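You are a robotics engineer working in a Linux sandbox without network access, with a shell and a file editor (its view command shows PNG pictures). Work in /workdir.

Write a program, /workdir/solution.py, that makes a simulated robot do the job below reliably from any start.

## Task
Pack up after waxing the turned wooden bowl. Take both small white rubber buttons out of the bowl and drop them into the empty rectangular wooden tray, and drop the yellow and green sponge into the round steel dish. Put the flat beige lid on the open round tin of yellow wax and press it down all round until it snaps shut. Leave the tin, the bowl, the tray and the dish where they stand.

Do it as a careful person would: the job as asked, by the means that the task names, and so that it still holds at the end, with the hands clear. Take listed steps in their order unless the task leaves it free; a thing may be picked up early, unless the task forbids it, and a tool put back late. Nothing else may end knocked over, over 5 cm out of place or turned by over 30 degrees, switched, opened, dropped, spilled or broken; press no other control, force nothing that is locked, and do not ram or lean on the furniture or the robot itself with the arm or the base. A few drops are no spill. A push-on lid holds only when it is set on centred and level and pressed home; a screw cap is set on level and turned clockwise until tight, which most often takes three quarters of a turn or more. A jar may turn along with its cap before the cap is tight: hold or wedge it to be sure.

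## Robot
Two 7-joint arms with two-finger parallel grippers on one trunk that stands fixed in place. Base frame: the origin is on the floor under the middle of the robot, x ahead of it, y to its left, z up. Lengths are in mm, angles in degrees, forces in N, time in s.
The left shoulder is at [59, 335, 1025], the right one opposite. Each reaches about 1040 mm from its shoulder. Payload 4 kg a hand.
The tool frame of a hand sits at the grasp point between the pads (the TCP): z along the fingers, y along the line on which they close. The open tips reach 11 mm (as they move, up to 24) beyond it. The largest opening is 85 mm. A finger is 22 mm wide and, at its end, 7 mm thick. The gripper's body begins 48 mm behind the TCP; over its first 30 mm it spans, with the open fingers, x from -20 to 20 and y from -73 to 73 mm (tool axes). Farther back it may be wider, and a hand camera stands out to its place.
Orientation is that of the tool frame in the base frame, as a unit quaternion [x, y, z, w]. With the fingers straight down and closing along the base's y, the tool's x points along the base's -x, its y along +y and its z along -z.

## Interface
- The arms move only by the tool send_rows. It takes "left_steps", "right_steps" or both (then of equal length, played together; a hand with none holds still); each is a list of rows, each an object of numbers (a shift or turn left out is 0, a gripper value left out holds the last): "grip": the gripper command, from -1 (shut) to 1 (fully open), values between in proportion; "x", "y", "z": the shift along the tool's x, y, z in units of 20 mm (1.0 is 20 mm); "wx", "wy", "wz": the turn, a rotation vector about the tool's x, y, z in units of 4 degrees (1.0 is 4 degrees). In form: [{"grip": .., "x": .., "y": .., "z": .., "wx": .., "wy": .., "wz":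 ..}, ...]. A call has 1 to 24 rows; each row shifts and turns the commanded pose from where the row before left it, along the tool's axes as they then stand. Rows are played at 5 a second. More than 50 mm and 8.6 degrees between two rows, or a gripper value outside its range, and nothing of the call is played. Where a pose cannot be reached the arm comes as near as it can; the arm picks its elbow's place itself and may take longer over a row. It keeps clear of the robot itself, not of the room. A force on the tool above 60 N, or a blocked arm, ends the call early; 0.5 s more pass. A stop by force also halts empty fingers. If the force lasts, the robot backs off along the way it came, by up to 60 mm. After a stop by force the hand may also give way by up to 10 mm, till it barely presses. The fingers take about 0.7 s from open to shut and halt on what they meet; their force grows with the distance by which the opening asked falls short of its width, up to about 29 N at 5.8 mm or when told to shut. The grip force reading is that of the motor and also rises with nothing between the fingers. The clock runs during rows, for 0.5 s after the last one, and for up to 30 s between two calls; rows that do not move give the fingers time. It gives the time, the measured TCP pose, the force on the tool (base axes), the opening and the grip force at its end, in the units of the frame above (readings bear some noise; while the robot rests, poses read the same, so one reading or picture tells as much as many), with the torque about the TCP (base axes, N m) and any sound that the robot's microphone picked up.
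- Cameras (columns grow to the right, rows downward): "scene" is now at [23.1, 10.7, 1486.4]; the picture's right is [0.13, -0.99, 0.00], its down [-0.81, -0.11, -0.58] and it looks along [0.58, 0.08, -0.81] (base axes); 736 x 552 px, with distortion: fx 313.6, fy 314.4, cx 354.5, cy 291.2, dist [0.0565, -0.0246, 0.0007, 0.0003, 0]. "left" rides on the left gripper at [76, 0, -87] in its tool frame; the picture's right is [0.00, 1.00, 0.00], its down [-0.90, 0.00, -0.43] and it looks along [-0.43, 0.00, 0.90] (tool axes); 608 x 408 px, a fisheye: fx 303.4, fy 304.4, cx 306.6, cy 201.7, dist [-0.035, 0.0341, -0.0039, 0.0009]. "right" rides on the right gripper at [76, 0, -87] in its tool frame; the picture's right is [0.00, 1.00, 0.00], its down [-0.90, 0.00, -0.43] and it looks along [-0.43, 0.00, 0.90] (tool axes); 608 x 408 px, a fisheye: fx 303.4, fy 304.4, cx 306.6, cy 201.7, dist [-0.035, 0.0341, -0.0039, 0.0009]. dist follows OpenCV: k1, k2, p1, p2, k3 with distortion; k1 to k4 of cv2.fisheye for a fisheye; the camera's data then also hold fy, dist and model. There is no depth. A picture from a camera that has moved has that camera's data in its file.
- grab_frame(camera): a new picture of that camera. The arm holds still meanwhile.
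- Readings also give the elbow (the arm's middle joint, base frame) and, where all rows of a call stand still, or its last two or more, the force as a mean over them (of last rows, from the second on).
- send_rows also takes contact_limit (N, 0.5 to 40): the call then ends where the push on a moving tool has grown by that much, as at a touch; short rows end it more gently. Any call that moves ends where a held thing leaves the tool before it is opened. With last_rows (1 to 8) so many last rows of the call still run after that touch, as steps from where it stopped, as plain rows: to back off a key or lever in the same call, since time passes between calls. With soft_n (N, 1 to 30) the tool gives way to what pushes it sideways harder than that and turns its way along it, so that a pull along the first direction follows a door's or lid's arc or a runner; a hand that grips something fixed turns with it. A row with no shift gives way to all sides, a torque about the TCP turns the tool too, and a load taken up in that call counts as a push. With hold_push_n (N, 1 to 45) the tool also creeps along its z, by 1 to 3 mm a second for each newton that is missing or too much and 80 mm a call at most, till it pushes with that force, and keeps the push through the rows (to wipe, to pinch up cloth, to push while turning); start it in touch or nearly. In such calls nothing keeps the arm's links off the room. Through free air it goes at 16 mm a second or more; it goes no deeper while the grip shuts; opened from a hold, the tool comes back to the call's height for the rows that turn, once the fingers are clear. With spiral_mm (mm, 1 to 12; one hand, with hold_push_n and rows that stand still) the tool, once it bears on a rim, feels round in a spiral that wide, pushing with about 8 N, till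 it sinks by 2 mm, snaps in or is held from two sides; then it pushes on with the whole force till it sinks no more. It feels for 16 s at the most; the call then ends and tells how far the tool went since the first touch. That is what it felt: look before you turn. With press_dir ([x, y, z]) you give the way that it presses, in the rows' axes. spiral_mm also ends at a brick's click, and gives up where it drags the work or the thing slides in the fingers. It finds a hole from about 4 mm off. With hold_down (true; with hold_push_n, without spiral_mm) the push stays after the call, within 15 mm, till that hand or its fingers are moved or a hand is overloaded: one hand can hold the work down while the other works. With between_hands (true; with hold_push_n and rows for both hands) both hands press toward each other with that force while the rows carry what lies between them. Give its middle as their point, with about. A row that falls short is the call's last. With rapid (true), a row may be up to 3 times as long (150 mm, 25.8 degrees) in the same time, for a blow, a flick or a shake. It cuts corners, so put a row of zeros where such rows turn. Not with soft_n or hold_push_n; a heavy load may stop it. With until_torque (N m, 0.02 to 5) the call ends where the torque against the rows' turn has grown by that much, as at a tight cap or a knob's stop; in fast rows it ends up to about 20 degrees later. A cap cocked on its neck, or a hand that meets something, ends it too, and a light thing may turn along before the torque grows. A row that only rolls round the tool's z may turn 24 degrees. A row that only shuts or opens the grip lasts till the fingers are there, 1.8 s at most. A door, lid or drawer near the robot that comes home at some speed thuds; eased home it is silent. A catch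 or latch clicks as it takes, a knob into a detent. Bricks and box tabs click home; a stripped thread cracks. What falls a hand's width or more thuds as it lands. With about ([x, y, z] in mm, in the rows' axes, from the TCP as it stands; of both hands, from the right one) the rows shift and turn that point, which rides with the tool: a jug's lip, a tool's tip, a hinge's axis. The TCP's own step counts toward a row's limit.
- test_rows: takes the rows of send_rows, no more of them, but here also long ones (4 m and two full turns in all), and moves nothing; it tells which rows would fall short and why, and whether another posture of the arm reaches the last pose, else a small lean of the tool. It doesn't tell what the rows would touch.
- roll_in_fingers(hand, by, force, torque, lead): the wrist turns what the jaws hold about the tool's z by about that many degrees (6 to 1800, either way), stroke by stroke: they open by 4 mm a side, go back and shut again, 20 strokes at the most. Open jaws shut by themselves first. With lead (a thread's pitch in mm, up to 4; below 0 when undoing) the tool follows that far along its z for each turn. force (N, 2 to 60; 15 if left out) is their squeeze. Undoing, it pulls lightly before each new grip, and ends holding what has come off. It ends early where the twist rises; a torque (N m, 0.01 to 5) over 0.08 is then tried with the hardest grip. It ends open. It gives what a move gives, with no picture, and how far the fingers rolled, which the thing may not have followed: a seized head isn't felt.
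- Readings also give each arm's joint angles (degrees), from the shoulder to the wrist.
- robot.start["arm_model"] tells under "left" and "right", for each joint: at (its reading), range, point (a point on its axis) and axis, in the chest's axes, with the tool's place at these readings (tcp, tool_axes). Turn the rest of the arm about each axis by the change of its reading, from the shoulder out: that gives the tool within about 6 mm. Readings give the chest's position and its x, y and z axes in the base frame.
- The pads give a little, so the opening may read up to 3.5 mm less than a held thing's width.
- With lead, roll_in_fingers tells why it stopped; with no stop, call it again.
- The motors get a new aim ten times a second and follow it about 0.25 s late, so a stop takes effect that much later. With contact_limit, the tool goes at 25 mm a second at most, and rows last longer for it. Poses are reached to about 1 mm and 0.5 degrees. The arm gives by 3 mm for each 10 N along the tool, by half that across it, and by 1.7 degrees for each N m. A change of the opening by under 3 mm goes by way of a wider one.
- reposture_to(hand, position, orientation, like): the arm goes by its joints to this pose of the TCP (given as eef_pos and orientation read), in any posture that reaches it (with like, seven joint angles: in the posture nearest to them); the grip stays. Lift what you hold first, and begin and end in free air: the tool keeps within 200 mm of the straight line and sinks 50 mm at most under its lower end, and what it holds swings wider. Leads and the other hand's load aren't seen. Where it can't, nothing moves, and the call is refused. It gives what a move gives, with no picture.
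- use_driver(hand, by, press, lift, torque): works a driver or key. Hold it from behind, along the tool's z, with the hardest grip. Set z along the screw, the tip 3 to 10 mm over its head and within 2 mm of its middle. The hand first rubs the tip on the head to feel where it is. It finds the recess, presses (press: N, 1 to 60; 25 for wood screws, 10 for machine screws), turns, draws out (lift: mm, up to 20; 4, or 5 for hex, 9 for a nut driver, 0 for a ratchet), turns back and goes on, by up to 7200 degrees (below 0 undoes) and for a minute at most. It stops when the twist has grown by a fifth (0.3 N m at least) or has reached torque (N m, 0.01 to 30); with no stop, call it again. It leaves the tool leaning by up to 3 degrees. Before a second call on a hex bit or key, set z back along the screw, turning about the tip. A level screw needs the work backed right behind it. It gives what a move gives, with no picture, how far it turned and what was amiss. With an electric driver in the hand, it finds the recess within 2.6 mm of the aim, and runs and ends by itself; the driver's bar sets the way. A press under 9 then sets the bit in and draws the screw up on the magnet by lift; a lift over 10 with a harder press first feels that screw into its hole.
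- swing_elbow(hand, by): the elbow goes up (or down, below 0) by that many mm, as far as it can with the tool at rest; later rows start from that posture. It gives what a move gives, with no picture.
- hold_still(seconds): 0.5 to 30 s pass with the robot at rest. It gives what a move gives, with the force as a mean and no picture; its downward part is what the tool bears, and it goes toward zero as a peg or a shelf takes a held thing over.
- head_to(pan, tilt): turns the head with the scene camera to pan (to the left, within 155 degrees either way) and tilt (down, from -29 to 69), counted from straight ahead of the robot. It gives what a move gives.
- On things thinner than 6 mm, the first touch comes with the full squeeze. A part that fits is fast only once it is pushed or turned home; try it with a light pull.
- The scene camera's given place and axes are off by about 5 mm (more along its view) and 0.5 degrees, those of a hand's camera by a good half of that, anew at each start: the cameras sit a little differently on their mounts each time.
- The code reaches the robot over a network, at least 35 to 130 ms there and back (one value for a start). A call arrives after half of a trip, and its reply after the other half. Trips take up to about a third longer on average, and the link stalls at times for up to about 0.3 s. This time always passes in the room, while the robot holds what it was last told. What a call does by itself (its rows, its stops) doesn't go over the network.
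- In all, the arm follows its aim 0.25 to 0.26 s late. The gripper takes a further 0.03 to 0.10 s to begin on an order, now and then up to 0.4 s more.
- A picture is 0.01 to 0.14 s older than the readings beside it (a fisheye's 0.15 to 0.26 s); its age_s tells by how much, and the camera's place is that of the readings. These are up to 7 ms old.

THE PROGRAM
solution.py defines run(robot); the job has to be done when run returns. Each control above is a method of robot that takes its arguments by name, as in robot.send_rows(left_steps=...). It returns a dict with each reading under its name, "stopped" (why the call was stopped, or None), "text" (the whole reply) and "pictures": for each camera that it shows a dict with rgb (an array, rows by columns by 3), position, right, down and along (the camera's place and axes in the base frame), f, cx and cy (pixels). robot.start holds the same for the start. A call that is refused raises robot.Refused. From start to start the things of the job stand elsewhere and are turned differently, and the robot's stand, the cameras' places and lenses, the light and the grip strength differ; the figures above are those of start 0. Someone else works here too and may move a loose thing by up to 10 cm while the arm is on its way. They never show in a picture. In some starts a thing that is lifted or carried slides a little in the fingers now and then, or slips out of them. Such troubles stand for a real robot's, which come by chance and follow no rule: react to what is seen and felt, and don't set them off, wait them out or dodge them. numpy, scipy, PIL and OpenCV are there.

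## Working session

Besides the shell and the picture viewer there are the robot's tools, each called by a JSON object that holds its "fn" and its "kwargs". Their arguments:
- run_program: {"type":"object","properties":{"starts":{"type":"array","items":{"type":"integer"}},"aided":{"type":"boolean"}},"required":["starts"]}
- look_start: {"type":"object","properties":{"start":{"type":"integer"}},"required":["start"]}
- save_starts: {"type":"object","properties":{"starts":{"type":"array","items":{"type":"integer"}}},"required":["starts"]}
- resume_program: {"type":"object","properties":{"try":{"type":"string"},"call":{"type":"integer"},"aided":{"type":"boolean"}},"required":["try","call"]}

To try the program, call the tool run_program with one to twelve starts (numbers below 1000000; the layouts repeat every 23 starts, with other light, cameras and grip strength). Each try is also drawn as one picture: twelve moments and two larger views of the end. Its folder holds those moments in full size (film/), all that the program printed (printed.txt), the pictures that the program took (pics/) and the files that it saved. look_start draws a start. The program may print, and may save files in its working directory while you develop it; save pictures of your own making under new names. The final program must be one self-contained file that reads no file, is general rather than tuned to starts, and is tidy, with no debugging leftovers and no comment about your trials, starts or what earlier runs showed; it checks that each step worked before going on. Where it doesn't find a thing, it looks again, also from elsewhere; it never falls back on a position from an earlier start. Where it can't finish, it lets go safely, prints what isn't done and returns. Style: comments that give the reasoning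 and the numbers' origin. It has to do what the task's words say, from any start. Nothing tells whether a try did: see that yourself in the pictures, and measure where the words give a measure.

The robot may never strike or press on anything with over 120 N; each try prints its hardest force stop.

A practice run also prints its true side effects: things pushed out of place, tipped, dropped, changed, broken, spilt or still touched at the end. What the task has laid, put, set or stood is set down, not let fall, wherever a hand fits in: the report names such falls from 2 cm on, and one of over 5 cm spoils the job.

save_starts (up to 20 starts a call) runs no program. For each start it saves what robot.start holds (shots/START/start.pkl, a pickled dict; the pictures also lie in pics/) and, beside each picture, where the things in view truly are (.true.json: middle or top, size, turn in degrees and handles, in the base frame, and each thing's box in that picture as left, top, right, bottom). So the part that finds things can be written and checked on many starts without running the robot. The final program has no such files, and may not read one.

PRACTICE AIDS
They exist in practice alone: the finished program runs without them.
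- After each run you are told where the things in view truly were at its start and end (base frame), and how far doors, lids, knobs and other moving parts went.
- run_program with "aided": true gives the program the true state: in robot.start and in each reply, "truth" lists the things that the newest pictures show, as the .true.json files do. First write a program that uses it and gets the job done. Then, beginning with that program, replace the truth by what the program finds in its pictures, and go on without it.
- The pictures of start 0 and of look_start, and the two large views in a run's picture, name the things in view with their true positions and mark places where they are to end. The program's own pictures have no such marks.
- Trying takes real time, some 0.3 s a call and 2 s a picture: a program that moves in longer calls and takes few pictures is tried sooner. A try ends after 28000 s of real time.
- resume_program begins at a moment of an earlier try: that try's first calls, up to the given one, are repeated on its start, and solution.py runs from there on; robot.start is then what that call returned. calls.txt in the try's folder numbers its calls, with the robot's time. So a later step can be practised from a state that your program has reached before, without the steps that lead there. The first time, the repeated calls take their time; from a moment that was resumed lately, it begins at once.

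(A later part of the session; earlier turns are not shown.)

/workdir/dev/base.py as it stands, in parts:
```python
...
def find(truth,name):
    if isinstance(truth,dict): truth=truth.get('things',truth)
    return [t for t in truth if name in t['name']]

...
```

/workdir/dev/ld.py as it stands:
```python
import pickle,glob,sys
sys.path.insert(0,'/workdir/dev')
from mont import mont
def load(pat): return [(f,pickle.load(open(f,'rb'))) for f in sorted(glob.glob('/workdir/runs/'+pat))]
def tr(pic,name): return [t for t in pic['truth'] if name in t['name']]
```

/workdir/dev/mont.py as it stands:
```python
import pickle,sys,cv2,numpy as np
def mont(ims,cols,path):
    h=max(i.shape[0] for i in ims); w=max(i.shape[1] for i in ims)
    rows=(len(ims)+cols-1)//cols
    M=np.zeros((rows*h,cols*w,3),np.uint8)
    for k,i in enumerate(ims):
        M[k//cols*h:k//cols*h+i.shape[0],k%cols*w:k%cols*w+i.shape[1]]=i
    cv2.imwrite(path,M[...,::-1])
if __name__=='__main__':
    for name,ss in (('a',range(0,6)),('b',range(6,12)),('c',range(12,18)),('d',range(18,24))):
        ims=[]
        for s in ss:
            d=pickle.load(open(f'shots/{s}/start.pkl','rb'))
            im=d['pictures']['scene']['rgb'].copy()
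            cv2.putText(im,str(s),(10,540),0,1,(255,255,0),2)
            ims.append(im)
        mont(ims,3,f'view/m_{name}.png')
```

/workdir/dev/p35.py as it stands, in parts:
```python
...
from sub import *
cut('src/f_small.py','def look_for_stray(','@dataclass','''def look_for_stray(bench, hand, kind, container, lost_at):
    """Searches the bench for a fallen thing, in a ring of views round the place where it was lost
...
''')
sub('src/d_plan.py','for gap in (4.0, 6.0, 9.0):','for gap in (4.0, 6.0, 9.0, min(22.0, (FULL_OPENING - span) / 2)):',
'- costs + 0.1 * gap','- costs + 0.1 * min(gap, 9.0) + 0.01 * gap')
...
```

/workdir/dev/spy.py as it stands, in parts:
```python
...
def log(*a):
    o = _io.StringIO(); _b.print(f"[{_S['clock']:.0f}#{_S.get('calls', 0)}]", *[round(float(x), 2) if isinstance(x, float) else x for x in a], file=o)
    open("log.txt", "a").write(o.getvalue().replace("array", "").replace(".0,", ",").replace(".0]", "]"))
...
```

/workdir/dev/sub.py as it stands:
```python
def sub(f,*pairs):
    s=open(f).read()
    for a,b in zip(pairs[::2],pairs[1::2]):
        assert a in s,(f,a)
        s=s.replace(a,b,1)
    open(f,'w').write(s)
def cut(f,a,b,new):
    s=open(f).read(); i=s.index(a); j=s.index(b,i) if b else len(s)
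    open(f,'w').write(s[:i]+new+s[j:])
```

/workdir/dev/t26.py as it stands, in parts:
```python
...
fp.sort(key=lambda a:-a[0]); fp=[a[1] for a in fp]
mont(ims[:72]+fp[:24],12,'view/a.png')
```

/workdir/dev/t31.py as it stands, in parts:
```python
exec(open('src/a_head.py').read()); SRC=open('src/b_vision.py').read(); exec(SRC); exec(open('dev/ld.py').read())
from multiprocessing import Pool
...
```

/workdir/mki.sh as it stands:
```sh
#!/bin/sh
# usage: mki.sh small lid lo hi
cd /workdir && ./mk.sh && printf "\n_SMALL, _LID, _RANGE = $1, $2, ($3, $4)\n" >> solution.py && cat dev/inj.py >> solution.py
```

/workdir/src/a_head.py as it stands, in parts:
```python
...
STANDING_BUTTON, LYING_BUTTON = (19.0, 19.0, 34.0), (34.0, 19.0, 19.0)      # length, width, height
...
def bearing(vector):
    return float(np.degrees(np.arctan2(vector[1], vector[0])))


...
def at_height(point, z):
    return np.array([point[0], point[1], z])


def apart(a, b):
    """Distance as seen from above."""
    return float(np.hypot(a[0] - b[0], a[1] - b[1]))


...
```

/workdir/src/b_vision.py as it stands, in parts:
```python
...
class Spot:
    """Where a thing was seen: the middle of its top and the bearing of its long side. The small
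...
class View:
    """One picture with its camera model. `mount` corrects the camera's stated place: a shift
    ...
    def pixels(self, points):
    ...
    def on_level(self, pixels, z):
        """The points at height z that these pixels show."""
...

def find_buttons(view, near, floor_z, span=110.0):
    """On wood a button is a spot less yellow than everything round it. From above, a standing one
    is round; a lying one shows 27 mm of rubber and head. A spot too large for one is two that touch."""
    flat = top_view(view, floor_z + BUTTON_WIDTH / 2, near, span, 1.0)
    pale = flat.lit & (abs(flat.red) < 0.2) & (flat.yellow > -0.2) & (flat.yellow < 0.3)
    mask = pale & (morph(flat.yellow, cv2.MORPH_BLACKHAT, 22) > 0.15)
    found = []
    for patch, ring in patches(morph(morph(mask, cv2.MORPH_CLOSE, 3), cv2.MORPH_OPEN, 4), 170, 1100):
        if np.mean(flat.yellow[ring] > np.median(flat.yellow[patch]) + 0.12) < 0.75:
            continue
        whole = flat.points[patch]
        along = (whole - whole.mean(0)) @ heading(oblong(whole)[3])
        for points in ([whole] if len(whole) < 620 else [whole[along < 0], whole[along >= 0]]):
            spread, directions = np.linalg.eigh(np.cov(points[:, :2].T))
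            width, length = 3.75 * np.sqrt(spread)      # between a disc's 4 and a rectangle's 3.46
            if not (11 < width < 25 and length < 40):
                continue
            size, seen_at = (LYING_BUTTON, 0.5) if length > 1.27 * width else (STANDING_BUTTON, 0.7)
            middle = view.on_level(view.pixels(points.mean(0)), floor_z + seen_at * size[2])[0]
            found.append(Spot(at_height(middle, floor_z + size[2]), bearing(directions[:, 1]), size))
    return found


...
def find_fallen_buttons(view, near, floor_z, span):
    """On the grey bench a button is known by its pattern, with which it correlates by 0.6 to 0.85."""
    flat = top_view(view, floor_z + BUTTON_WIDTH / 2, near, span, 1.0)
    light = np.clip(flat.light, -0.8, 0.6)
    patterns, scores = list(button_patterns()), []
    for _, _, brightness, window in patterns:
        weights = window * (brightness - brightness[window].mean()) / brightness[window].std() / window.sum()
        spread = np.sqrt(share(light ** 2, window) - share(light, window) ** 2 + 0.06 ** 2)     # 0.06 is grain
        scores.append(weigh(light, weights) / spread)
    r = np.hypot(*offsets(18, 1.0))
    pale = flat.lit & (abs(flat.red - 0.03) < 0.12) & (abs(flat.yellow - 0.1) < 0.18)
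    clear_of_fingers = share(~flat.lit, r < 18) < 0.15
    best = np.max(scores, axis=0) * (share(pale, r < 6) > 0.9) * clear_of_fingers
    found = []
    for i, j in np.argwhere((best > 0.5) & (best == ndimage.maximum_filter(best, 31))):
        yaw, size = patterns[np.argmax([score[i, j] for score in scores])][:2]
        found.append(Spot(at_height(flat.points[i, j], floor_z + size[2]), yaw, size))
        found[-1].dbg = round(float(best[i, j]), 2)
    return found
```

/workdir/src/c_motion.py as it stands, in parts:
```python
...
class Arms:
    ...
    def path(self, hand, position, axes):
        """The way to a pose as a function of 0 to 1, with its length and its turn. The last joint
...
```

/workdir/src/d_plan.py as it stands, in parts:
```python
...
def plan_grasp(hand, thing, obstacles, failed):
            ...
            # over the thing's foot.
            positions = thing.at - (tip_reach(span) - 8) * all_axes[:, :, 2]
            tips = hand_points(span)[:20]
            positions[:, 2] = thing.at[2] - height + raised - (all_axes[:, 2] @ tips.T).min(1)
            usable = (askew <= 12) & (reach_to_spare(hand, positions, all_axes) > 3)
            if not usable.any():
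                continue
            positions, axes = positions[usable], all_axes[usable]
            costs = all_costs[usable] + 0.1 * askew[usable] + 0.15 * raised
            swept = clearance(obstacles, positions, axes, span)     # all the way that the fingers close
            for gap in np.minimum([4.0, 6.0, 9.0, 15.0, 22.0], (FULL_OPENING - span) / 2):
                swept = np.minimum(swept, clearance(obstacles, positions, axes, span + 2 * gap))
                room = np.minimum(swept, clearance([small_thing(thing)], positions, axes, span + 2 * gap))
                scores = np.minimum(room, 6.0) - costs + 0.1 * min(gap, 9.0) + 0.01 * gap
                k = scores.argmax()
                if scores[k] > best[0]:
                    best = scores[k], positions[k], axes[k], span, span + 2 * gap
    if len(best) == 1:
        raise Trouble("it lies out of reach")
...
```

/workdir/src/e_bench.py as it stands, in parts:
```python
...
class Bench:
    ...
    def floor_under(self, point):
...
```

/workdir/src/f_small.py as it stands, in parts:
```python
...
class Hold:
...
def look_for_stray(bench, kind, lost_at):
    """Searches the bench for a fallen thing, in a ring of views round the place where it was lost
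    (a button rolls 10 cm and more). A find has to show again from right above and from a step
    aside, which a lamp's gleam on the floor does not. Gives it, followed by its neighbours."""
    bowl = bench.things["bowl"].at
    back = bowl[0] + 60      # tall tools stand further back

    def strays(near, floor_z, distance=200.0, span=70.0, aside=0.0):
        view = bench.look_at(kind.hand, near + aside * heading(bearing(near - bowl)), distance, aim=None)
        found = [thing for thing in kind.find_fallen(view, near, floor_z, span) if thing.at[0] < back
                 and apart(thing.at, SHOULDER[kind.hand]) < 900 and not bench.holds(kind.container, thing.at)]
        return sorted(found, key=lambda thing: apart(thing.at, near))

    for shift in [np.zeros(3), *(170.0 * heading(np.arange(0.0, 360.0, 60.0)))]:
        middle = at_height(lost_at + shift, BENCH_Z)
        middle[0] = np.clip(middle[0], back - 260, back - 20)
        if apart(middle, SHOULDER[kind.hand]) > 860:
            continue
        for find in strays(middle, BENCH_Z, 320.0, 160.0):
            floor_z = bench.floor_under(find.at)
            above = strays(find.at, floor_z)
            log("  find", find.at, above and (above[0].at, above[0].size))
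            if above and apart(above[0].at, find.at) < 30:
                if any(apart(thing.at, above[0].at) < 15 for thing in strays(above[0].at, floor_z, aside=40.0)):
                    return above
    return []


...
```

```bash
cd /workdir && grep -h REFUSED runs/035*/log.txt | cut -c1-200; for s in 34 38; do echo == $s; grep -E "INJECT|find|PRINT|NOTE" runs/035_start$s/log.txt | cut -c1-150 | head -24; done; grep -E "INJECT|plan|STOP|\] at|gripped" runs/035_start37/log.txt | cut -c1-200; grep -E "MOVED" runs/035*/log.txt | grep -v "wax tin lid" | cut -c10-170
```

```text
[18#5] REFUSED left [ 329.7  620.  1130.1] [ 592.8 -150.6 1090.1] 2 it found no way there; nothing moved
== 34
[76#43] INJECT button 0.26 [672.4 201.9 971.1]
[77#44] PRINT Trying again with the button: injected slip.
[107#65] INJECT button 0.61 [613.8 291.9 968.3]
[108#66] PRINT Trying again with the button: injected slip.
[133#92]   find [508.8 303.8 884. ] (([512.8, 303.8, 884. ]), (19, 19, 34.0))
[219#158]   find [467.  289.9 884. ] (([444. , 276.9, 884. ]), (19, 19, 34.0))
[229#168]   find [474.   85.9 869. ] (([450. ,  84.9, 869. ]), (34, 19, 19.0))
[238#178]   find [474.   68.9 869. ] (([453. ,  60.9, 869. ]), (34, 19, 19.0))
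[268#206]   find [694.  193.2 884. ] []
[276#214]   find [475. 164. 869.] (([455., 159., 884.]), (19, 19, 34.0))
[299#233]   find [480. 495. 869.] (([458., 503., 884.]), (19, 19, 34.0))
[320#252]   find [470.  612.2 884. ] (([447. , 618.2, 884. ]), (19, 19, 34.0))
[328#262]   find [469.  635.2 884. ] (([444. , 644.2, 869. ]), (34, 19, 19.0))
[342#275]   find [467. 475. 884.] (([445., 482., 884.]), (19, 19, 34.0))
[350#285]   find [466. 504. 884.] (([442., 510., 884.]), (19, 19, 34.0))
[358#295]   find [474. 255. 869.] (([452., 246., 884.]), (19, 19, 34.0))
[370#308]   find [467.  336.8 884. ] (([444. , 321.8, 884. ]), (19, 19, 34.0))
[378#318]   find [467.  357.8 884. ] (([444. , 371.8, 869. ]), (34, 19, 19.0))
[387#328]   find [474.  126.8 869. ] (([452. , 126.8, 884. ]), (19, 19, 34.0))
[395#338]   find [474.  107.8 869. ] (([451. , 105.8, 869. ]), (34, 19, 19.0))
[408#351]   find [695.  191.8 884. ] []
[408#351] PRINT Beginning afresh: put both buttons into the tray (not every button was seen there).
[467#403]   find [695.  193.2 884. ] []
[475#411]   find [474. 166. 869.] (([452., 160., 884.]), (19, 19, 34.0))
== 38
[75#41] INJECT button 0.58 [594.  245.9 967.8]
[76#42] PRINT Trying again with the button: injected slip.
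[106#62] INJECT button 0.72 [570.2 285.  969. ]
[107#63] PRINT Trying again with the button: injected slip.
[134#89]   find [612.2 215.  869. ] (([611.2, 216. , 869. ]), (34, 19, 19.0))
[200#144]   find [687.  231.9 869. ] (([685. , 231.9, 869. ]), (34, 19, 19.0))
[291#211] NOTE 211 heard: thud
[292#212] INJECT sponge 0.6 [ 747.3 -132.1 1023.5]
[293#213] PRINT Trying again with the sponge: injected slip.
[314#238]   find [ 712.1 -125.5  890. ] (([ 710.6, -125.4,  890. ]), (54, 26, 40.0))
[324#251]   find [ 711.1 -125.4  876. ] (([ 710.6, -125.2,  890. ]), (54, 26, 40.0))
[335#264]   find [ 719.7 -111.4  890. ] (([ 710.5, -124.7,  890. ]), (54, 26, 40.0))
[346#277]   find [ 715.6 -111.4  890. ] (([ 710.7, -125.1,  890. ]), (54, 26, 40.0))
[363#295]   find [ 720.6 -153.3  904. ] (([ 664.7, -189.2,  890. ]), (54, 26, 40.0))
[381#314]   find [ 709.4 -124.6  890. ] (([ 710.8, -125.5,  890. ]), (54, 26, 40.0))
[393#327]   find [ 710.9 -126.5  876. ] (([ 710.6, -125.5,  890. ]), (54, 26, 40.0))
[404#340]   find [ 718.7 -130.6  890. ] (([ 710.7, -125.2,  890. ]), (54, 26, 40.0))
[414#353]   find [ 718.7 -130.5  890. ] (([ 710.5, -125.4,  890. ]), (54, 26, 40.0))
[424#366]   find [ 718.5 -124.5  890. ] (([ 710.7, -125.2,  890. ]), (54, 26, 40.0))
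[434#379]   find [ 715.4 -124.4  890. ] (([ 710.6, -125.4,  890. ]), (54, 26, 40.0))
[445#394] PRINT Beginning afresh: put the sponge into the dish (not every sponge was seen there).
[502#448]   find [ 714.3 -125.8  890. ] (([ 710.7, -125.4,  890. ]), (54, 26, 40.0))
[515#461]   find [ 711.1 -126.   876. ] (([ 710.8, -125.6,  890. ]), (54, 26, 40.0))
[525#474]   find [ 712.  -124.9  876. ] (([ 710.8, -125.3,  890. ]), (54, 26, 40.0))
[53#31] plan [775.1 185.3 891.3] (-72.2657877144141, ([  7.6, -23.8,   0. ])) 37.0 [777.1 178.9 891. ] (19, 19, 34.0) [([778, 180, 874], 0), ([822, 180, 874], 0)] [([800, 132, 870], None)]
[69#37] at [ 0.5 -1.2 -0.4] [ 0.7  0.2 -0.1]
[70#38] gripped 19.0 36.0 [0.  0.5 0.7]
[76#42] INJECT button 0.5 [647.5 321.3 971.1]
[86#52] plan [815.7 179.2 892.5] (-91.57654167861399, ([16. , -0.4,  0. ])) 63.0 [820.1 179.1 891. ] (19, 19, 34.0) [([664, 260, 859], 83), ([822, 180, 874], 0)] [([800, 132, 870], None)]
[98#57] at [0.6 0.7 0.2] [-0.1  0.8  0. ]
[99#58] gripped 19.1 35.9 [ 0.5  0.6 -0.1]
[104#62] INJECT button 0.24 [740.6 246.3 970.2]
[136#94] plan [662.6 260.2 876.9] (12.935742673405603, ([0., 0., 0.])) 78.0 [662.6 260.2 869. ] (34, 19, 19.0) [([664, 260, 859], 83), ([822, 329, 867], 180)] [([800, 132, 870], None)]
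[145#99] at [ 0.1 -0.2  0.3] [ 0.3  0.  -0.7]
[147#100] gripped 34.2 35.1 [-1.3 -0.7 -0.5]
[149#101] STOP 101 stopped in row 5 (left hand): the held thing left the tool; the commanded pose is now the measured one
[180#133] plan [655.5 295.9 876.9] (16.249682043576936, ([0., 0., 0.])) 78.0 [655.5 295.9 869. ] (34, 19, 19.0) [([656, 296, 859], 83), ([822, 329, 867], 180)] [([800, 132, 870], None)]
[190#138] at [ 0.5  0.1 -0.6] [ 0.4  0.5 -0.5]
[192#139] gripped 34.7 35.4 [-0.1  0.3  0.5]
[252#190] plan [816.4 328.3 879.9] (-0.504099563334846, ([15. , -0.1,  0. ])) 63.0 [820.5 328.3 884. ] (19, 19, 34.0) [([577, 432, 864], 83), ([822, 329, 867], 180)] [([800, 132, 870], None)]
[263#195] at [0.3 0.9 0.6] [-0.8 -0.1 -0.4]
[264#196] gripped 19.3 35.5 [-0.3 -0.1  0.9]
[325#241] plan [792.6 133.2 890.8] (2.2678759059978257, ([45. ,  1.8,  0. ])) 66.0 [801.  133.5 883. ] (54, 40, 26.0) [([577, 433, 864], 83), ([588, 493, 872], 180)] [([800, 132, 870], None)]
[334#246] at [ 0.4  0.4 -0.2] [ 0.6  1.1 -1.1]
[336#247] gripped 27.1 4.7 [-0.2 -0.9  4.6]
[342#251] INJECT sponge 0.81 [ 799.3 -119.8 1025.4]
[372#282] plan [ 796.2 -117.6  880. ] (-3.6471645223952605, ([15., -1.,  0.])) 85.0 [ 799.3 -117.8  876. ] (54, 40, 26.0) [([577, 433, 864], 83), ([588, 493, 872], 180)] [([799, -117, 863], None)]
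[382#288] at [-0.4 -1.   0.4] [-0.2 -0.7  0.8]
[384#289] gripped 28.8 6.6 [-0.7 -0.1  5. ]
start34/log.txt:[815#706] MOVED tin of beeswax polish [ 610. -137.  927.] -> [ 614. -136.  927.] since 803.8 hands [831, 75]
start35/log.txt:[136#85] MOVED waxing sponge [751.  31. 870.] -> [755.  34. 870.] since 117.4 hands [398, 817]
start35/log.txt:[454#323] MOVED tin of beeswax polish [ 632. -200.  927.] -> [ 629. -204.  927.] since 400.2 hands [897, 74]
start36/log.txt:[35#16] MOVED tin of beeswax polish [ 555. -150.  927.] -> [ 585. -158.  927.] since 29.6 hands [103, 558]
start36/log.txt:[262#188] MOVED waxing sponge [700.  82. 870.] -> [706. 104. 870.] since 240.0 hands [702, 190]
start36/log.txt:[398#291] MOVED tin of beeswax polish [ 583. -157.  927.] -> [ 586. -162.  927.] since 382.1 hands [842, 74]
```

```bash
cd /workdir && cat > dev/t32.py <<'EOF'
# views in which a given true thing is near the picture's middle
exec(open('src/a_head.py').read()); exec(open('src/b_vision.py').read()); exec(open('dev/ld.py').read())
ims=[]
for pat,c in (('035_start34/snap_*left.pkl',(695,193,867)),('035_start38/snap_*right.pkl',(712,-126,873))):
    c=np.array(c,float); L=[]
    for f,p in load(pat):
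        if not any(apart(t['centre'],c)<6 for t in p['truth']): continue
        v=View(p); L.append((apart(v.eye,c),f,v,p))
    L.sort(key=lambda a:a[0]); last=-9; n=0
    for d,f,v,p in L:
        if d-last<6: continue
        last=d; n+=1
        im=p['rgb'].copy(); uv=v.pixels(c).astype(int); cv2.circle(im,(int(uv[0]),int(uv[1])),40,(255,0,0)); cv2.putText(im,f"{f[-26:-4]} {d:.0f}",(5,20),0,.6,(255,255,0),2); ims.append(im)
        if n==3: break
mont(ims,3,'view/a.png')
EOF
python3 dev/t32.py
```

```text
(no output)
```

View /workdir/view/a.png

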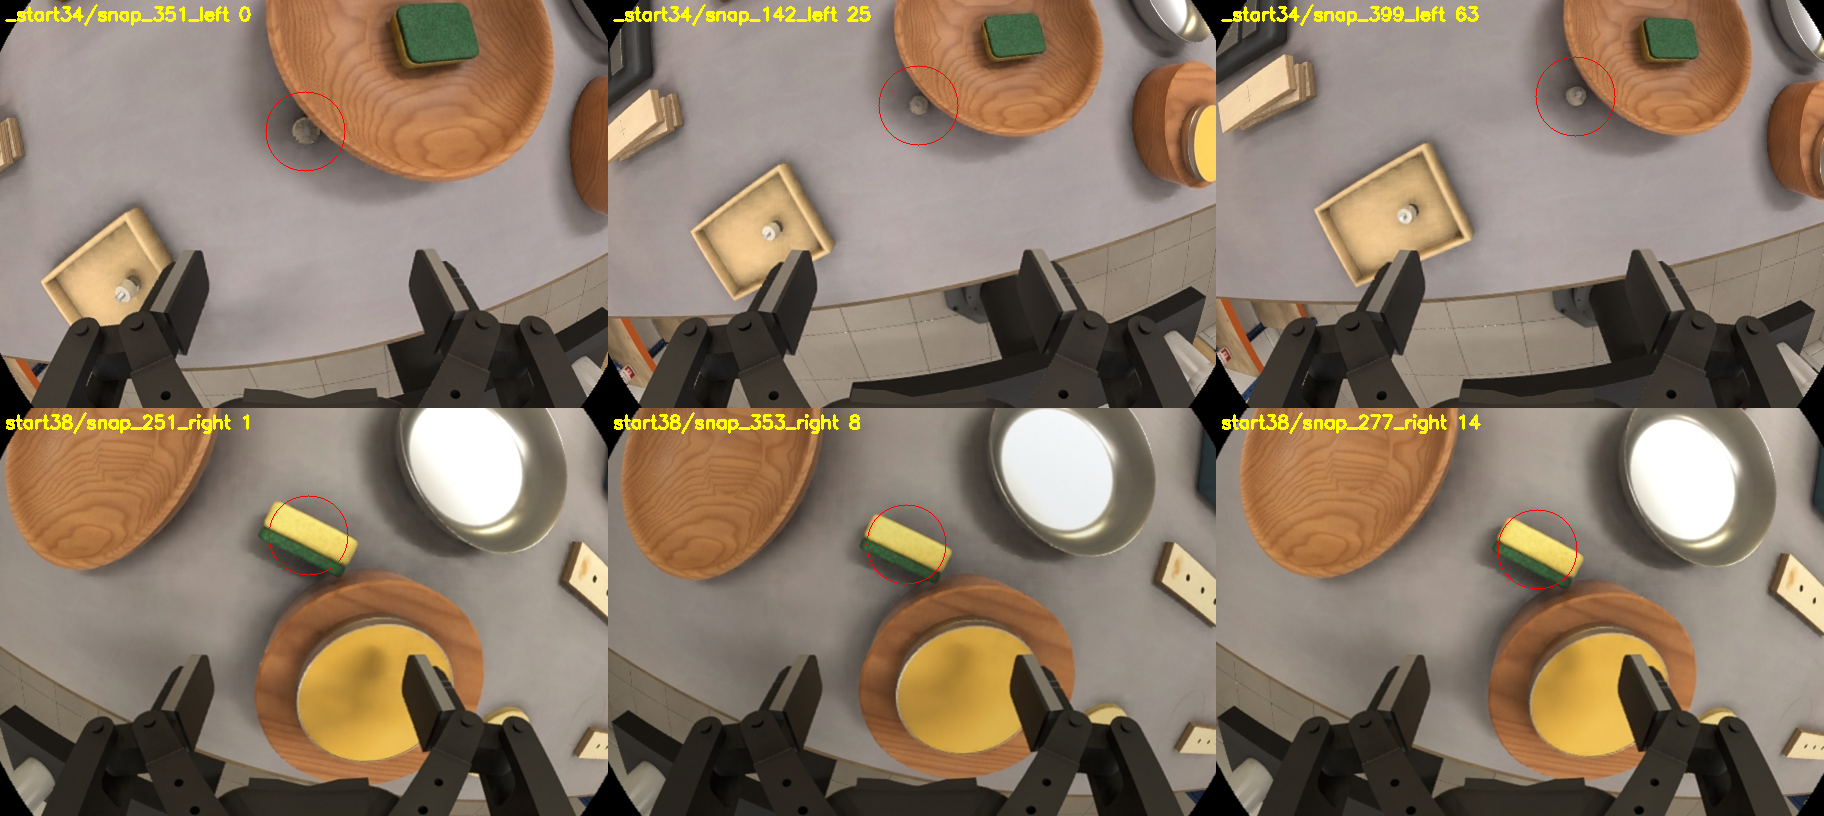

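```bash
cd /workdir && python3 - <<'EOF'
import sys; sys.path.insert(0,'dev')
from sub import *
sub('src/f_small.py',
'''    (a button rolls 10 cm and more). A find has to show again from right above and from a step
    aside, which a lamp's gleam on the floor does not. Gives it, followed by its neighbours."""
''','''    (a button rolls 10 cm and more). A find has to show again in the same place, from right above
    or from a step aside; a lamp's gleam on the floor moves with the camera. Gives the thing,
    followed by its neighbours."""
''',
'''            floor_z = bench.floor_under(find.at)
            above = strays(find.at, floor_z)
            log("  find", find.at, above and (above[0].at, above[0].size))
            if above and apart(above[0].at, find.at) < 30:
                if any(apart(thing.at, above[0].at) < 15 for thing in strays(above[0].at, floor_z, aside=40.0)):
                    return above
''','''            sightings = [find]
            for aside in (0.0, 50.0):
                close = strays(sightings[-1].at, bench.floor_under(find.at), aside=aside)
                log("  find", find.at, aside, close and (close[0].at, close[0].size))
                if any(apart(thing.at, earlier.at) < 10 for thing in close[:1] for earlier in sightings):
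                    return close
                sightings += [thing for thing in close[:1] if apart(thing.at, find.at) < 45]
''')
sub('src/b_vision.py',
'''        found.append(Spot(at_height(flat.points[i, j], floor_z + size[2]), yaw, size))
''','''        found.append(button_spot(view, flat.points[i, j], floor_z, yaw, size))
''',
'''            size, seen_at = (LYING_BUTTON, 0.5) if length > 1.27 * width else (STANDING_BUTTON, 0.7)
            middle = view.on_level(view.pixels(points.mean(0)), floor_z + seen_at * size[2])[0]
            found.append(Spot(at_height(middle, floor_z + size[2]), bearing(directions[:, 1]), size))
''','''            size = LYING_BUTTON if length > 1.27 * width else STANDING_BUTTON
            found.append(button_spot(view, points.mean(0), floor_z, bearing(directions[:, 1]), size))
''',
'''def find_buttons(view''','''def button_spot(view, toward, floor_z, yaw, size):
    """What shows of a lying button is centred half way up it; of a standing one, nearer its top."""
    middle = view.on_level(view.pixels(toward), floor_z + size[2] * (0.5 if size == LYING_BUTTON else 0.7))[0]
    return Spot(at_height(middle, floor_z + size[2]), yaw, size)


def find_buttons(view''')
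sub('src/d_plan.py',
'''            costs = all_costs[usable] + 0.1 * askew[usable] + 0.15 * raised
''','''            costs = all_costs[usable] + 0.1 * askew[usable] + 0.15 * raised
            costs += 3.0 * (thing.size == LYING_BUTTON and span == length)     # held by its screw, it may pop out
''')
EOF
./mki.sh 1 1 -0.3 0.6
```

```text
1445 solution.py
```

{"fn": "run_program", "kwargs": {"starts": [34,38,26,28,30,33], "aided": true}}

```text
start 34: the program ran to its end; ended at 536 s after 389 calls; force stops 0; side effects: none; picture: runs/036_start34/film.png
truly, at the start (base frame, mm): tin of beeswax polish middle [611.0, -138.0, 927.0], turned 85.0 degrees; rubber gripping button middle [728.0, 130.0, 874.0], turned -90.0 degrees; button tray middle [596.0, 416.0, 863.0], turned 106.0 degrees; rubber gripping button middle [772.0, 130.0, 874.0], turned -90.0 degrees; waxing sponge middle [750.0, 82.0, 870.0]; steel parts dish middle [812.0, -180.0, 873.0], turned 84.0 degrees; cherry bowl blank middle [630.0, -150.0, 882.0], turned -90.0 degrees; wax tin lid middle [580.0, -340.0, 855.0], turned -90.0 degrees; turned cherry bowl middle [750.0, 100.0, 882.0], turned -90.0 degrees
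truly, at the end (base frame, mm): tin of beeswax polish middle [611.0, -138.0, 927.0], turned 84.0 degrees; rubber gripping button middle [600.0, 391.0, 872.0], turned 80.0 degrees; button tray middle [596.0, 416.0, 863.0], turned 106.0 degrees; rubber gripping button middle [588.0, 445.0, 864.0], turned -83.0 degrees; waxing sponge middle [814.0, -183.0, 867.0]; steel parts dish middle [812.0, -180.0, 873.0], turned 84.0 degrees; drilled plywood strip middle [600.0, -600.0, 858.0], turned -90.0 degrees
truly, parts that move: tool drawer slides from 0 (shut) to 330 (open) mm: 0 at the start, 0 to 0 on the way, 0 at the end; third plywood jaw slides from 0 (shut) to 18 (open) mm: 0 at the start, 0 to 0 on the way, 0 at the end; fourth plywood jaw slides from 0 (shut) to 18 (open) mm: -0 at the start, -0 to -0 on the way, -0 at the end; second plywood jaw slides from 0 (shut) to 18 (open) mm: 0 at the start, 0 to 0 on the way, 0 at the end; first plywood jaw slides from 0 (shut) to 18 (open) mm: 0 at the start, 0 to 0 on the way, 0 at the end; fixings drawer slides from 0 (shut) to 330 (open) mm: 0 at the start, 0 to 0 on the way, 0 at the end; drill table slides from 0 (shut) to 32 (open) mm: 0 at the start, 0 to 0 on the way, 0 at the end; drill stop button slides from 0 (shut) to 3 (open) mm: -0 at the start, -0 to -0 on the way, -0 at the end
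Trying again with the button: injected slip.
Trying again with the button: injected slip.
Trying again with the sponge: injected slip.
Trying again with the lid: injected slip.
Beginning afresh: close the tin (the arms do not reach that far together).

start 38: the program ran to its end; ended at 540 s after 402 calls; force stops 0; side effects: none; picture: runs/036_start38/film.png
truly, at the start (base frame, mm): tin of beeswax polish middle [643.0, -189.0, 927.0], turned -22.0 degrees; rubber gripping button middle [728.0, 80.0, 874.0], turned -90.0 degrees; button tray middle [556.0, 371.0, 863.0], turned 45.0 degrees; rubber gripping button middle [772.0, 80.0, 874.0], turned -90.0 degrees; waxing sponge middle [750.0, 32.0, 870.0]; steel parts dish middle [823.0, -231.0, 873.0], turned 14.0 degrees; drilled plywood strip middle [600.0, -650.0, 858.0], turned -90.0 degrees
truly, at the end (base frame, mm): tin of beeswax polish middle [643.0, -190.0, 927.0], turned -21.0 degrees; rubber gripping button middle [535.0, 349.0, 864.0], turned -178.0 degrees; button tray middle [556.0, 371.0, 863.0], turned 45.0 degrees; rubber gripping button middle [577.0, 390.0, 872.0], turned 83.0 degrees; waxing sponge middle [822.0, -227.0, 867.0]; steel parts dish middle [823.0, -231.0, 873.0], turned 14.0 degrees; drilled plywood strip middle [600.0, -650.0, 858.0], turned -90.0 degrees
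truly, parts that move: tool drawer slides from 0 (shut) to 330 (open) mm: 0 at the start, 0 to 0 on the way, 0 at the end; third plywood jaw slides from 0 (shut) to 18 (open) mm: 0 at the start, 0 to 0 on the way, 0 at the end; fourth plywood jaw slides from 0 (shut) to 18 (open) mm: -0 at the start, -0 to -0 on the way, -0 at the end; second plywood jaw slides from 0 (shut) to 18 (open) mm: 0 at the start, 0 to 0 on the way, 0 at the end; first plywood jaw slides from 0 (shut) to 18 (open) mm: 0 at the start, 0 to 0 on the way, 0 at the end; fixings drawer slides from 0 (shut) to 330 (open) mm: 0 at the start, 0 to 0 on the way, 0 at the end; drill stop button slides from 0 (shut) to 3 (open) mm: -0 at the start, -0 to -0 on the way, -0 at the end; press ram slides from 0 (shut) to 29 (open) mm: 0 at the start, 0 to 0 on the way, 0 at the end
Trying again with the button: injected slip.
Trying again with the button: injected slip.
Trying again with the sponge: injected slip.
Trying again with the lid: injected slip.

start 26: the program ran to its end; ended at 1156 s after 1149 calls; force stops 0; side effects: wax tin lid on the floor; wax tin lid was dropped, not set down; picture: runs/036_start26/film.png
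truly, at the start (base frame, mm): tin of beeswax polish middle [609.0, -129.0, 927.0], turned -87.0 degrees; rubber gripping button middle [728.0, 130.0, 874.0], turned -90.0 degrees; button tray middle [627.0, 396.0, 863.0], turned 160.0 degrees; rubber gripping button middle [772.0, 130.0, 874.0], turned -90.0 degrees; waxing sponge middle [750.0, 82.0, 870.0]; steel parts dish middle [830.0, -170.0, 873.0], turned -90.0 degrees; cherry bowl blank middle [630.0, -150.0, 882.0], turned -90.0 degrees; wax tin lid middle [580.0, -340.0, 855.0], turned -90.0 degrees
truly, at the end (base frame, mm): tin of beeswax polish middle [609.0, -129.0, 927.0], turned -87.0 degrees; rubber gripping button middle [656.0, 386.0, 864.0], turned 124.0 degrees; button tray middle [627.0, 396.0, 863.0], turned 160.0 degrees; rubber gripping button middle [590.0, 382.0, 864.0], turned -63.0 degrees; waxing sponge middle [831.0, -177.0, 867.0]; steel parts dish middle [830.0, -170.0, 873.0], turned -90.0 degrees; drilled plywood strip middle [600.0, -600.0, 858.0], turned -90.0 degrees
truly, parts that move: tool drawer slides from 0 (shut) to 330 (open) mm: 0 at the start, 0 to 0 on the way, 0 at the end; third plywood jaw slides from 0 (shut) to 18 (open) mm: 0 at the start, 0 to 0 on the way, 0 at the end; fourth plywood jaw slides from 0 (shut) to 18 (open) mm: -0 at the start, -0 to -0 on the way, -0 at the end; second plywood jaw slides from 0 (shut) to 18 (open) mm: 0 at the start, 0 to 0 on the way, 0 at the end; first plywood jaw slides from 0 (shut) to 18 (open) mm: 0 at the start, 0 to 0 on the way, 0 at the end; fixings drawer slides from 0 (shut) to 330 (open) mm: 0 at the start, 0 to 0 on the way, 0 at the end; drill table slides from 0 (shut) to 32 (open) mm: 0 at the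 start, 0 to 0 on the way, 0 at the end; drill spindle turns from 0 (shut) to 360 (open) degrees: 0 at the start, 0 to 0 on the way, 0 at the end
Trying again with the button: injected slip.
Trying again with the button: injected slip.
Trying again with the button: it slipped out.
Trying again with the sponge: injected slip.
Trying again with the lid: injected slip.
Trying again with the lid: the lid is not to be seen.
Trying again with the lid: the lid is not to be seen.
Trying again with the lid: the lid is not to be seen.
Trying again with the lid: the lid is not to be seen.
Beginning afresh: close the tin (the lid is not on the tin).
Trying again with the lid: the lid is not to be seen.
Trying again with the lid: the lid is not to be seen.
Trying again with the lid: the lid is not to be seen.
Trying again with the lid: the lid is not to be seen.
Trying again with the lid: the lid is not to be seen.
Not done: close the tin (the lid is not on the tin).

start 28: the program ran to its end; ended at 609 s after 454 calls; force stops 0; side effects: none; picture: runs/036_start28/film.png
truly, at the start (base frame, mm): tin of beeswax polish middle [628.0, -96.0, 927.0], turned -147.0 degrees; rubber gripping button middle [728.0, 180.0, 874.0], turned -90.0 degrees; button tray middle [692.0, 447.0, 863.0], turned -1.0 degrees; rubber gripping button middle [772.0, 180.0, 874.0], turned -90.0 degrees; waxing sponge middle [750.0, 132.0, 870.0]; steel parts dish middle [830.0, -120.0, 873.0], turned -90.0 degrees; drilled plywood strip middle [600.0, -550.0, 858.0], turned -90.0 degrees
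truly, at the end (base frame, mm): tin of beeswax polish middle [626.0, -96.0, 927.0], turned -146.0 degrees; rubber gripping button middle [657.0, 437.0, 865.0], turned -84.0 degrees; button tray middle [688.0, 439.0, 863.0], turned 4.0 degrees; rubber gripping button middle [717.0, 440.0, 864.0], turned -149.0 degrees; waxing sponge middle [831.0, -124.0, 867.0]; steel parts dish middle [830.0, -120.0, 873.0], turned -90.0 degrees; drilled plywood strip middle [600.0, -550.0, 858.0], turned -90.0 degrees
truly, parts that move: tool drawer slides from 0 (shut) to 330 (open) mm: 0 at the start, 0 to 0 on the way, 0 at the end; third plywood jaw slides from 0 (shut) to 18 (open) mm: 0 at the start, 0 to 0 on the way, 0 at the end; fourth plywood jaw slides from 0 (shut) to 18 (open) mm: -0 at the start, -0 to -0 on the way, -0 at the end; press ram slides from 0 (shut) to 29 (open) mm: 0 at the start, 0 to 0 on the way, 0 at the end; second plywood jaw slides from 0 (shut) to 18 (open) mm: 0 at the start, 0 to 0 on the way, 0 at the end; first plywood jaw slides from 0 (shut) to 18 (open) mm: 0 at the start, 0 to 0 on the way, 0 at the end; fixings drawer slides from 0 (shut) to 330 (open) mm: 0 at the start, 0 to 0 on the way, 0 at the end; drill stop button slides from 0 (shut) to 3 (open) mm: -0 at the start, -0 to -0 on the way, -0 at the end
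Trying again with the button: injected slip.
Trying again with the button: injected slip.
Trying again with the button: the fingers did not close on it.
Trying again with the button: the fingers did not close on it.
Trying again with the sponge: injected slip.
Trying again with the lid: injected slip.

start 30: the program ran to its end; ended at 630 s after 444 calls; force stops 0; side effects: none; picture: runs/036_start30/film.png
truly, at the start (base frame, mm): tin of beeswax polish middle [601.0, -139.0, 927.0], turned 73.0 degrees; rubber gripping button middle [678.0, 130.0, 874.0], turned -90.0 degrees; button tray middle [559.0, 512.0, 863.0], turned 49.0 degrees; rubber gripping button middle [722.0, 130.0, 874.0], turned -90.0 degrees; waxing sponge middle [700.0, 82.0, 870.0]; steel parts dish middle [780.0, -170.0, 873.0], turned -90.0 degrees; cherry bowl blank middle [580.0, -150.0, 882.0], turned -90.0 degrees; wax tin lid middle [530.0, -340.0, 855.0], turned -90.0 degrees
truly, at the end (base frame, mm): tin of beeswax polish middle [601.0, -138.0, 927.0], turned 72.0 degrees; rubber gripping button middle [582.0, 536.0, 872.0], turned 23.0 degrees; button tray middle [560.0, 512.0, 863.0], turned 49.0 degrees; rubber gripping button middle [540.0, 464.0, 864.0], turned 78.0 degrees; waxing sponge middle [778.0, -170.0, 867.0]; steel parts dish middle [780.0, -170.0, 873.0], turned -90.0 degrees; drilled plywood strip middle [550.0, -600.0, 858.0], turned -90.0 degrees
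truly, parts that move: tool drawer slides from 0 (shut) to 330 (open) mm: 0 at the start, 0 to 0 on the way, 0 at the end; third plywood jaw slides from 0 (shut) to 18 (open) mm: 0 at the start, 0 to 0 on the way, 0 at the end; fourth plywood jaw slides from 0 (shut) to 18 (open) mm: -0 at the start, -0 to -0 on the way, -0 at the end; press ram slides from 0 (shut) to 29 (open) mm: 0 at the start, 0 to 0 on the way, 0 at the end; second plywood jaw slides from 0 (shut) to 18 (open) mm: 0 at the start, 0 to 0 on the way, 0 at the end; fixings drawer slides from 0 (shut) to 330 (open) mm: 0 at the start, 0 to 0 on the way, 0 at the end; drill table slides from 0 (shut) to 32 (open) mm: 0 at the start, 0 to 0 on the way, 0 at the end; drill spindle turns from 0 (shut) to 360 (open) degrees: 0 at the start, 0 to 0 on the way, 0 at the end
Trying again with the button: injected slip.
Trying again with the button: injected slip.
Trying again with the sponge: injected slip.
Trying again with the lid: injected slip.

start 33: the program ran to its end; ended at 587 s after 409 calls; force stops 0; side effects: none; picture: runs/036_start33/film.png
truly, at the start (base frame, mm): tin of beeswax polish middle [675.0, -82.0, 927.0], turned -27.0 degrees; rubber gripping button middle [778.0, 180.0, 874.0], turned -90.0 degrees; button tray middle [603.0, 400.0, 863.0], turned 83.0 degrees; rubber gripping button middle [822.0, 180.0, 874.0], turned -90.0 degrees; waxing sponge middle [800.0, 132.0, 870.0]; steel parts dish middle [882.0, -151.0, 873.0], turned 179.0 degrees; drilled plywood strip middle [650.0, -550.0, 858.0], turned -90.0 degrees
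truly, at the end (base frame, mm): tin of beeswax polish middle [676.0, -77.0, 927.0], turned -27.0 degrees; rubber gripping button middle [608.0, 430.0, 864.0], turned 100.0 degrees; button tray middle [604.0, 400.0, 863.0], turned 83.0 degrees; rubber gripping button middle [602.0, 373.0, 872.0], turned -14.0 degrees; waxing sponge middle [889.0, -159.0, 867.0]; steel parts dish middle [874.0, -151.0, 873.0], turned 179.0 degrees; drilled plywood strip middle [650.0, -550.0, 858.0], turned -90.0 degrees
truly, parts that move: tool drawer slides from 0 (shut) to 330 (open) mm: 0 at the start, 0 to 0 on the way, 0 at the end; third plywood jaw slides from 0 (shut) to 18 (open) mm: 0 at the start, 0 to 0 on the way, 0 at the end; fourth plywood jaw slides from 0 (shut) to 18 (open) mm: -0 at the start, -0 to -0 on the way, -0 at the end; second plywood jaw slides from 0 (shut) to 18 (open) mm: 0 at the start, 0 to 0 on the way, 0 at the end; first plywood jaw slides from 0 (shut) to 18 (open) mm: 0 at the start, 0 to 0 on the way, 0 at the end; fixings drawer slides from 0 (shut) to 330 (open) mm: 0 at the start, 0 to 0 on the way, 0 at the end; press ram slides from 0 (shut) to 29 (open) mm: 0 at the start, 0 to 0 on the way, 0 at the end; finishing drawer slides from 0 (shut) to 330 (open) mm: 0 at the start, 0 to 0 on the way, 0 at the end
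Trying again with the button: injected slip.
Trying again with the button: injected slip.
Trying again with the sponge: injected slip.
Trying again with the lid: injected slip.
```

```bash
cd /workdir && for s in 34 26 38 28 30 33; do echo == $s; sed -n '/INJECT lid/,$p' runs/036_start$s/log.txt | grep -vE "held \[|press|touch|bias" | cut -c1-190 | head -9; done; echo; sed -n '/INJECT sponge/,/\] tin/p' runs/036_start33/log.txt | cut -c1-200;  grep -E "plan|gripped|\] at|PRINT|MOVED" runs/036_start28/log.txt | sed -n 9,22p | cut -c1-200; grep -B4 "slipped out" runs/036_start26/log.txt | cut -c1-200
```

```text
== 34
[369#270] INJECT lid -0.26 [ 579.8 -341.   884.8]
[370#271] PRINT Trying again with the lid: injected slip.
[373#274] PRINT Beginning afresh: close the tin (the arms do not reach that far together).
[386#280] tin [ 611.6 -139.1  939. ] [ 611.3 -139.   939. ] [([611, -138, 927], 0)]
[406#292] line 125.0 lid [ 584. -338.  850.] [ 583.8 -337.3  860. ] [([583, -337, 855], 0)]
[436#316] MOVED wax tin lid [ 583. -339. 1023.] -> [ 611. -140. 1024.] since 429.8 hands [255, 157]
[436#316] wax [ 611.3 -139.   939. ] Spot(at=([ 609.3, -137. ,  939. ]), yaw=0, size=()) [ 610.1 -137.4  939. ] [([611, -138, 927], 0)]
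[465#341] inspect [ 609.3 -139.   942. ] (([ 609.7, -138.3,  944.7]), ([3.4, 0.1])) [([610, -138, 927], 0), ([609, -138, 940], 5)]
[478#353] inspect [ 613.3 -139.   942. ] (([ 613.7, -138.1,  942.9]), ([-0.3, -0.8])) [([613, -137, 927], 0), ([613, -138, 937], 0)]
== 26
[379#281] INJECT lid 0.41 [ 591.5 -256.2 1019. ]
[381#282] NOTE 282 heard: thud
[381#282] PRINT Trying again with the lid: injected slip.
[396#292] inspect [ 613.  -130.1  942. ] (([ 608.3, -131.6,  934.9]), ([-0.6,  0.5])) [([609, -129, 927], 0)]
[400#296] tin [ 609.  -130.1  939. ] [ 609. -130.  939.] [([609, -129, 927], 0)]
[472#380] PRINT Trying again with the lid: the lid is not to be seen.
[480#387] inspect [ 613. -130.  942.] (([ 608.4, -131.4,  934.9]), ([-0.5,  0.6])) [([609, -129, 927], 0)]
[482#391] tin [ 609. -130.  939.] [ 609.1 -130.   939. ] [([609, -129, 927], 0)]
[556#475] PRINT Trying again with the lid: the lid is not to be seen.
== 38
[365#273] INJECT lid -0.22 [ 578.9 -390.2  925.7]
[366#274] PRINT Trying again with the lid: injected slip.
[383#286] inspect [ 645.9 -189.2  942. ] (([ 640.5, -190.4,  934.1]), ([-0.5,  0.5])) [([643, -189, 927], 0), ([573, -392, 855], 0)]
[386#290] tin [ 641.9 -189.2  939. ] [ 642.  -188.9  939. ] [([643, -189, 927], 0)]
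[405#302] line 115.0 lid [ 572. -392.  850.] [ 572.8 -392.5  860. ] [([573, -392, 855], 0)]
[436#327] MOVED wax tin lid [ 573. -394. 1024.] -> [ 642. -190. 1024.] since 429.2 hands [265, 176]
[436#327] wax [ 642.  -188.9  939. ] Spot(at=([ 642. , -188.9,  939. ]), yaw=0, size=()) [ 643.2 -189.9  939. ] [([643, -189, 927], 0)]
[468#355] inspect [ 640.  -188.9  942. ] (([ 639.8, -186.9,  945.1]), ([ 3.3, -4.8])) [([642, -188, 927], 0), ([642, -187, 940], 6)]
[482#366] inspect [ 644.  -190.9  942. ] (([ 642.9, -190.9,  942.7]), ([-0.2, -0.4])) [([644, -191, 927], 0), ([644, -191, 937], 0)]
== 28
[454#343] INJECT lid -0.05 [ 577.4 -288.9  936.5]
[456#344] PRINT Trying again with the lid: injected slip.
[472#355] inspect [631.3 -92.9 942. ] (([626.9, -96.1, 935.7]), ([-0.3,  1.8])) [([628, -96, 927], 0), ([572, -288, 855], 0)]
[475#359] tin [627.3 -94.9 939. ] [627.4 -94.9 939. ] [([628, -96, 927], 0)]
[493#371] line 115.0 lid [ 572. -286.  850.] [ 571.3 -286.6  860. ] [([572, -288, 855], 0)]
[521#393] MOVED wax tin lid [ 571. -287. 1024.] -> [ 627.  -96. 1024.] since 515.0 hands [250, 159]
[521#393] wax [627.4 -94.9 939. ] Spot(at=([627.4, -96.9, 939. ]), yaw=0, size=()) [627.4 -96.6 939. ] [([628, -96, 927], 0)]
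[536#409] STOP 409 stopped in row 4 (right hand): the held thing left the tool; the commanded pose is now the measured one
[551#418] inspect [625.4 -94.9 942. ] (([624.9, -93.9, 942.9]), ([-0.1, -0.1])) [([626, -95, 927], 0), ([626, -95, 937], 0)]
== 30
[471#342] INJECT lid 0.12 [ 537.5 -314.6 1019. ]
[472#343] PRINT Trying again with the lid: injected slip.
[489#353] inspect [ 602.  -141.3  942. ] (([ 599.1, -140.9,  935.3]), ([-0.3,  0.5])) [([601, -139, 927], 0), ([541, -312, 855], 0)]
[493#357] tin [ 600.  -139.3  939. ] [ 599.8 -139.4  939. ] [([601, -139, 927], 0)]
[514#369] line 125.0 lid [ 540. -312.  850.] [ 539.9 -312.1  860. ] [([541, -312, 855], 0)]
[543#389] MOVED wax tin lid [ 540. -312. 1023.] -> [ 599. -141. 1024.] since 537.3 hands [231, 143]
[543#389] wax [ 599.8 -139.4  939. ] Spot(at=([ 599.8, -139.4,  939. ]), yaw=0, size=()) [ 601.2 -139.   939. ] [([601, -139, 927], 0)]
[569#408] inspect [ 599.8 -139.4  942. ] (([ 598.4, -138.5,  942.9]), ([ 0.4, -0.5])) [([600, -138, 927], 0), ([599, -138, 937], 0)]
[574#410] NOTE 410 heard: snap
== 33
[413#284] INJECT lid 0.21 [ 639.6 -248.1 1019.1]
[414#285] NOTE 285 heard: thud
[414#285] PRINT Trying again with the lid: injected slip.
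[429#295] inspect [679.5 -83.3 942. ] (([674.2, -84.5, 934.5]), ([-0. , -0.1])) [([675, -82, 927], 0), ([661, -227, 855], 0)]
[432#299] tin [675.5 -83.3 939. ] [675.5 -83.2 939. ] [([675, -82, 927], 0)]
[454#314] line 140.0 lid [ 662. -230.  850.] [ 661.7 -229.   860. ] [([661, -227, 855], 0)]
[484#336] wax [675.5 -83.2 939. ] None [674.6 -80.7 939. ] [([675, -82, 927], 0)]
[525#373] inspect [671.5 -81.2 942. ] (([673.2, -81.4, 942.7]), ([ 0.2, -0.4])) [([673, -81, 927], 0), ([673, -81, 937], 0)]
[530#375] NOTE 375 heard: snap

[301#202] INJECT sponge 0.39 [ 797.5   17.9 1012. ]
[302#203] PRINT Trying again with the sponge: injected slip.
[327#228]   find [791.3  12.4 876. ] 0.0 (([790.5,  12.8, 876. ]), (54, 40, 26.0))
[327#228] plan [784.8  12.3 885.2] (95.4307098500656, ([23.9,  2.3,  0. ])) 84.0 [790.5  12.8 876. ] (54, 40, 26.0) [([608, 430, 864], 83), ([602, 373, 872], 180)] [([790, 14, 863], None)]
[338#234] at [-0.3 -1.4  0.7] [ 0.6 -0.1 -0.6]
[339#235] gripped 21.1 3.6 [-0.4  0.4  1.6]
[353#242] set [0.5 0.3 1.6] (74.85938228854191, ([25.7,  2.8,  0. ])) 20.5 2.3
[361#248] MOVED steel parts dish [ 882. -151.  873.] -> [ 874. -151.  873.] since 345.1 hands [982, 174]
[364#252] there 1 [([608, 430, 864], 83), ([602, 373, 872], 180)] [([889, -159, 867], None)]
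[370#256] tin [675.6 -83.3 939. ] [675.5 -83.3 939. ] [([675, -82, 927], 0)]
[136#91] plan [678.5 312.8 877.9] (-2.0502934868919165, ([0., 0., 0.])) 63.0 [678.5 312.8 869. ] (34, 19, 19.0) [([679, 314, 859], 83), ([698, 378, 859], 83)] [([750, 132, 870], None)]
[145#97] at [ 3.5 -1.6  0. ] [-0.1 -0.2  0. ]
[146#98] gripped 18.8 41.0 [0.4 0.2 0.2]
[191#141] plan [699.6 364.3 889.6] (63.570297918724, ([-5. , 49.5,  0. ])) 78.0 [698.4 375.6 869. ] (34, 19, 19.0) [([664, 446, 864], 83), ([698, 378, 859], 83)] [([750, 132, 870], None)]
[202#146] at [ 1.2 -0.9  0.5] [ 0.2 -1.   0. ]
[204#147] gripped 0.0 32.9 [ 0.3 -0.3 -0.2]
[205#148] PRINT Trying again with the button: the fingers did not close on it.
[236#175] plan [694.8 378.6 877.9] (3.9226437389873334, ([0., 0., 0.])) 63.0 [694.8 378.6 869. ] (34, 19, 19.0) [([664, 446, 864], 83), ([696, 382, 859], 83)] [([750, 132, 870], None)]
[247#182] at [-0.9  0.2 -0.2] [-0.4  0.   0.6]
[253#183] gripped 24.2 40.6 [0.1 0.8 1. ]
[254#184] PRINT Trying again with the button: the fingers did not close on it.
[260#189] MOVED button tray [692. 448. 863.] -> [688. 439. 863.] since 236.5 hands [355, 1158]
[278#210] plan [694.7 370.9 876.9] (-86.76744805075269, ([0., 0., 0.])) 64.0 [694.7 370.9 869. ] (34, 19, 19.0) [([657, 437, 865], 98), ([695, 374, 859], 83)] [([750, 132, 870], None)]
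[290#216] at [-1.6  1.9  0.3] [-0.1  0.3  0.7]
[204#145] at [ 0.3 -1.2  0.2] [ 1.   0.2 -1.5]
[205#146] gripped 17.1 28.0 [ 0.5 -0.5  1.7]
[216#153] STOP 153 stopped in row 11 (left hand): the held thing left the tool; the commanded pose is now the measured one
[216#153] set [ 1.2  0.3 28.1] (8.94288674359937, ([ 12.1, -14.4,   0. ])) 0.1 20.9
[221#158] PRINT Trying again with the button: it slipped out.
```

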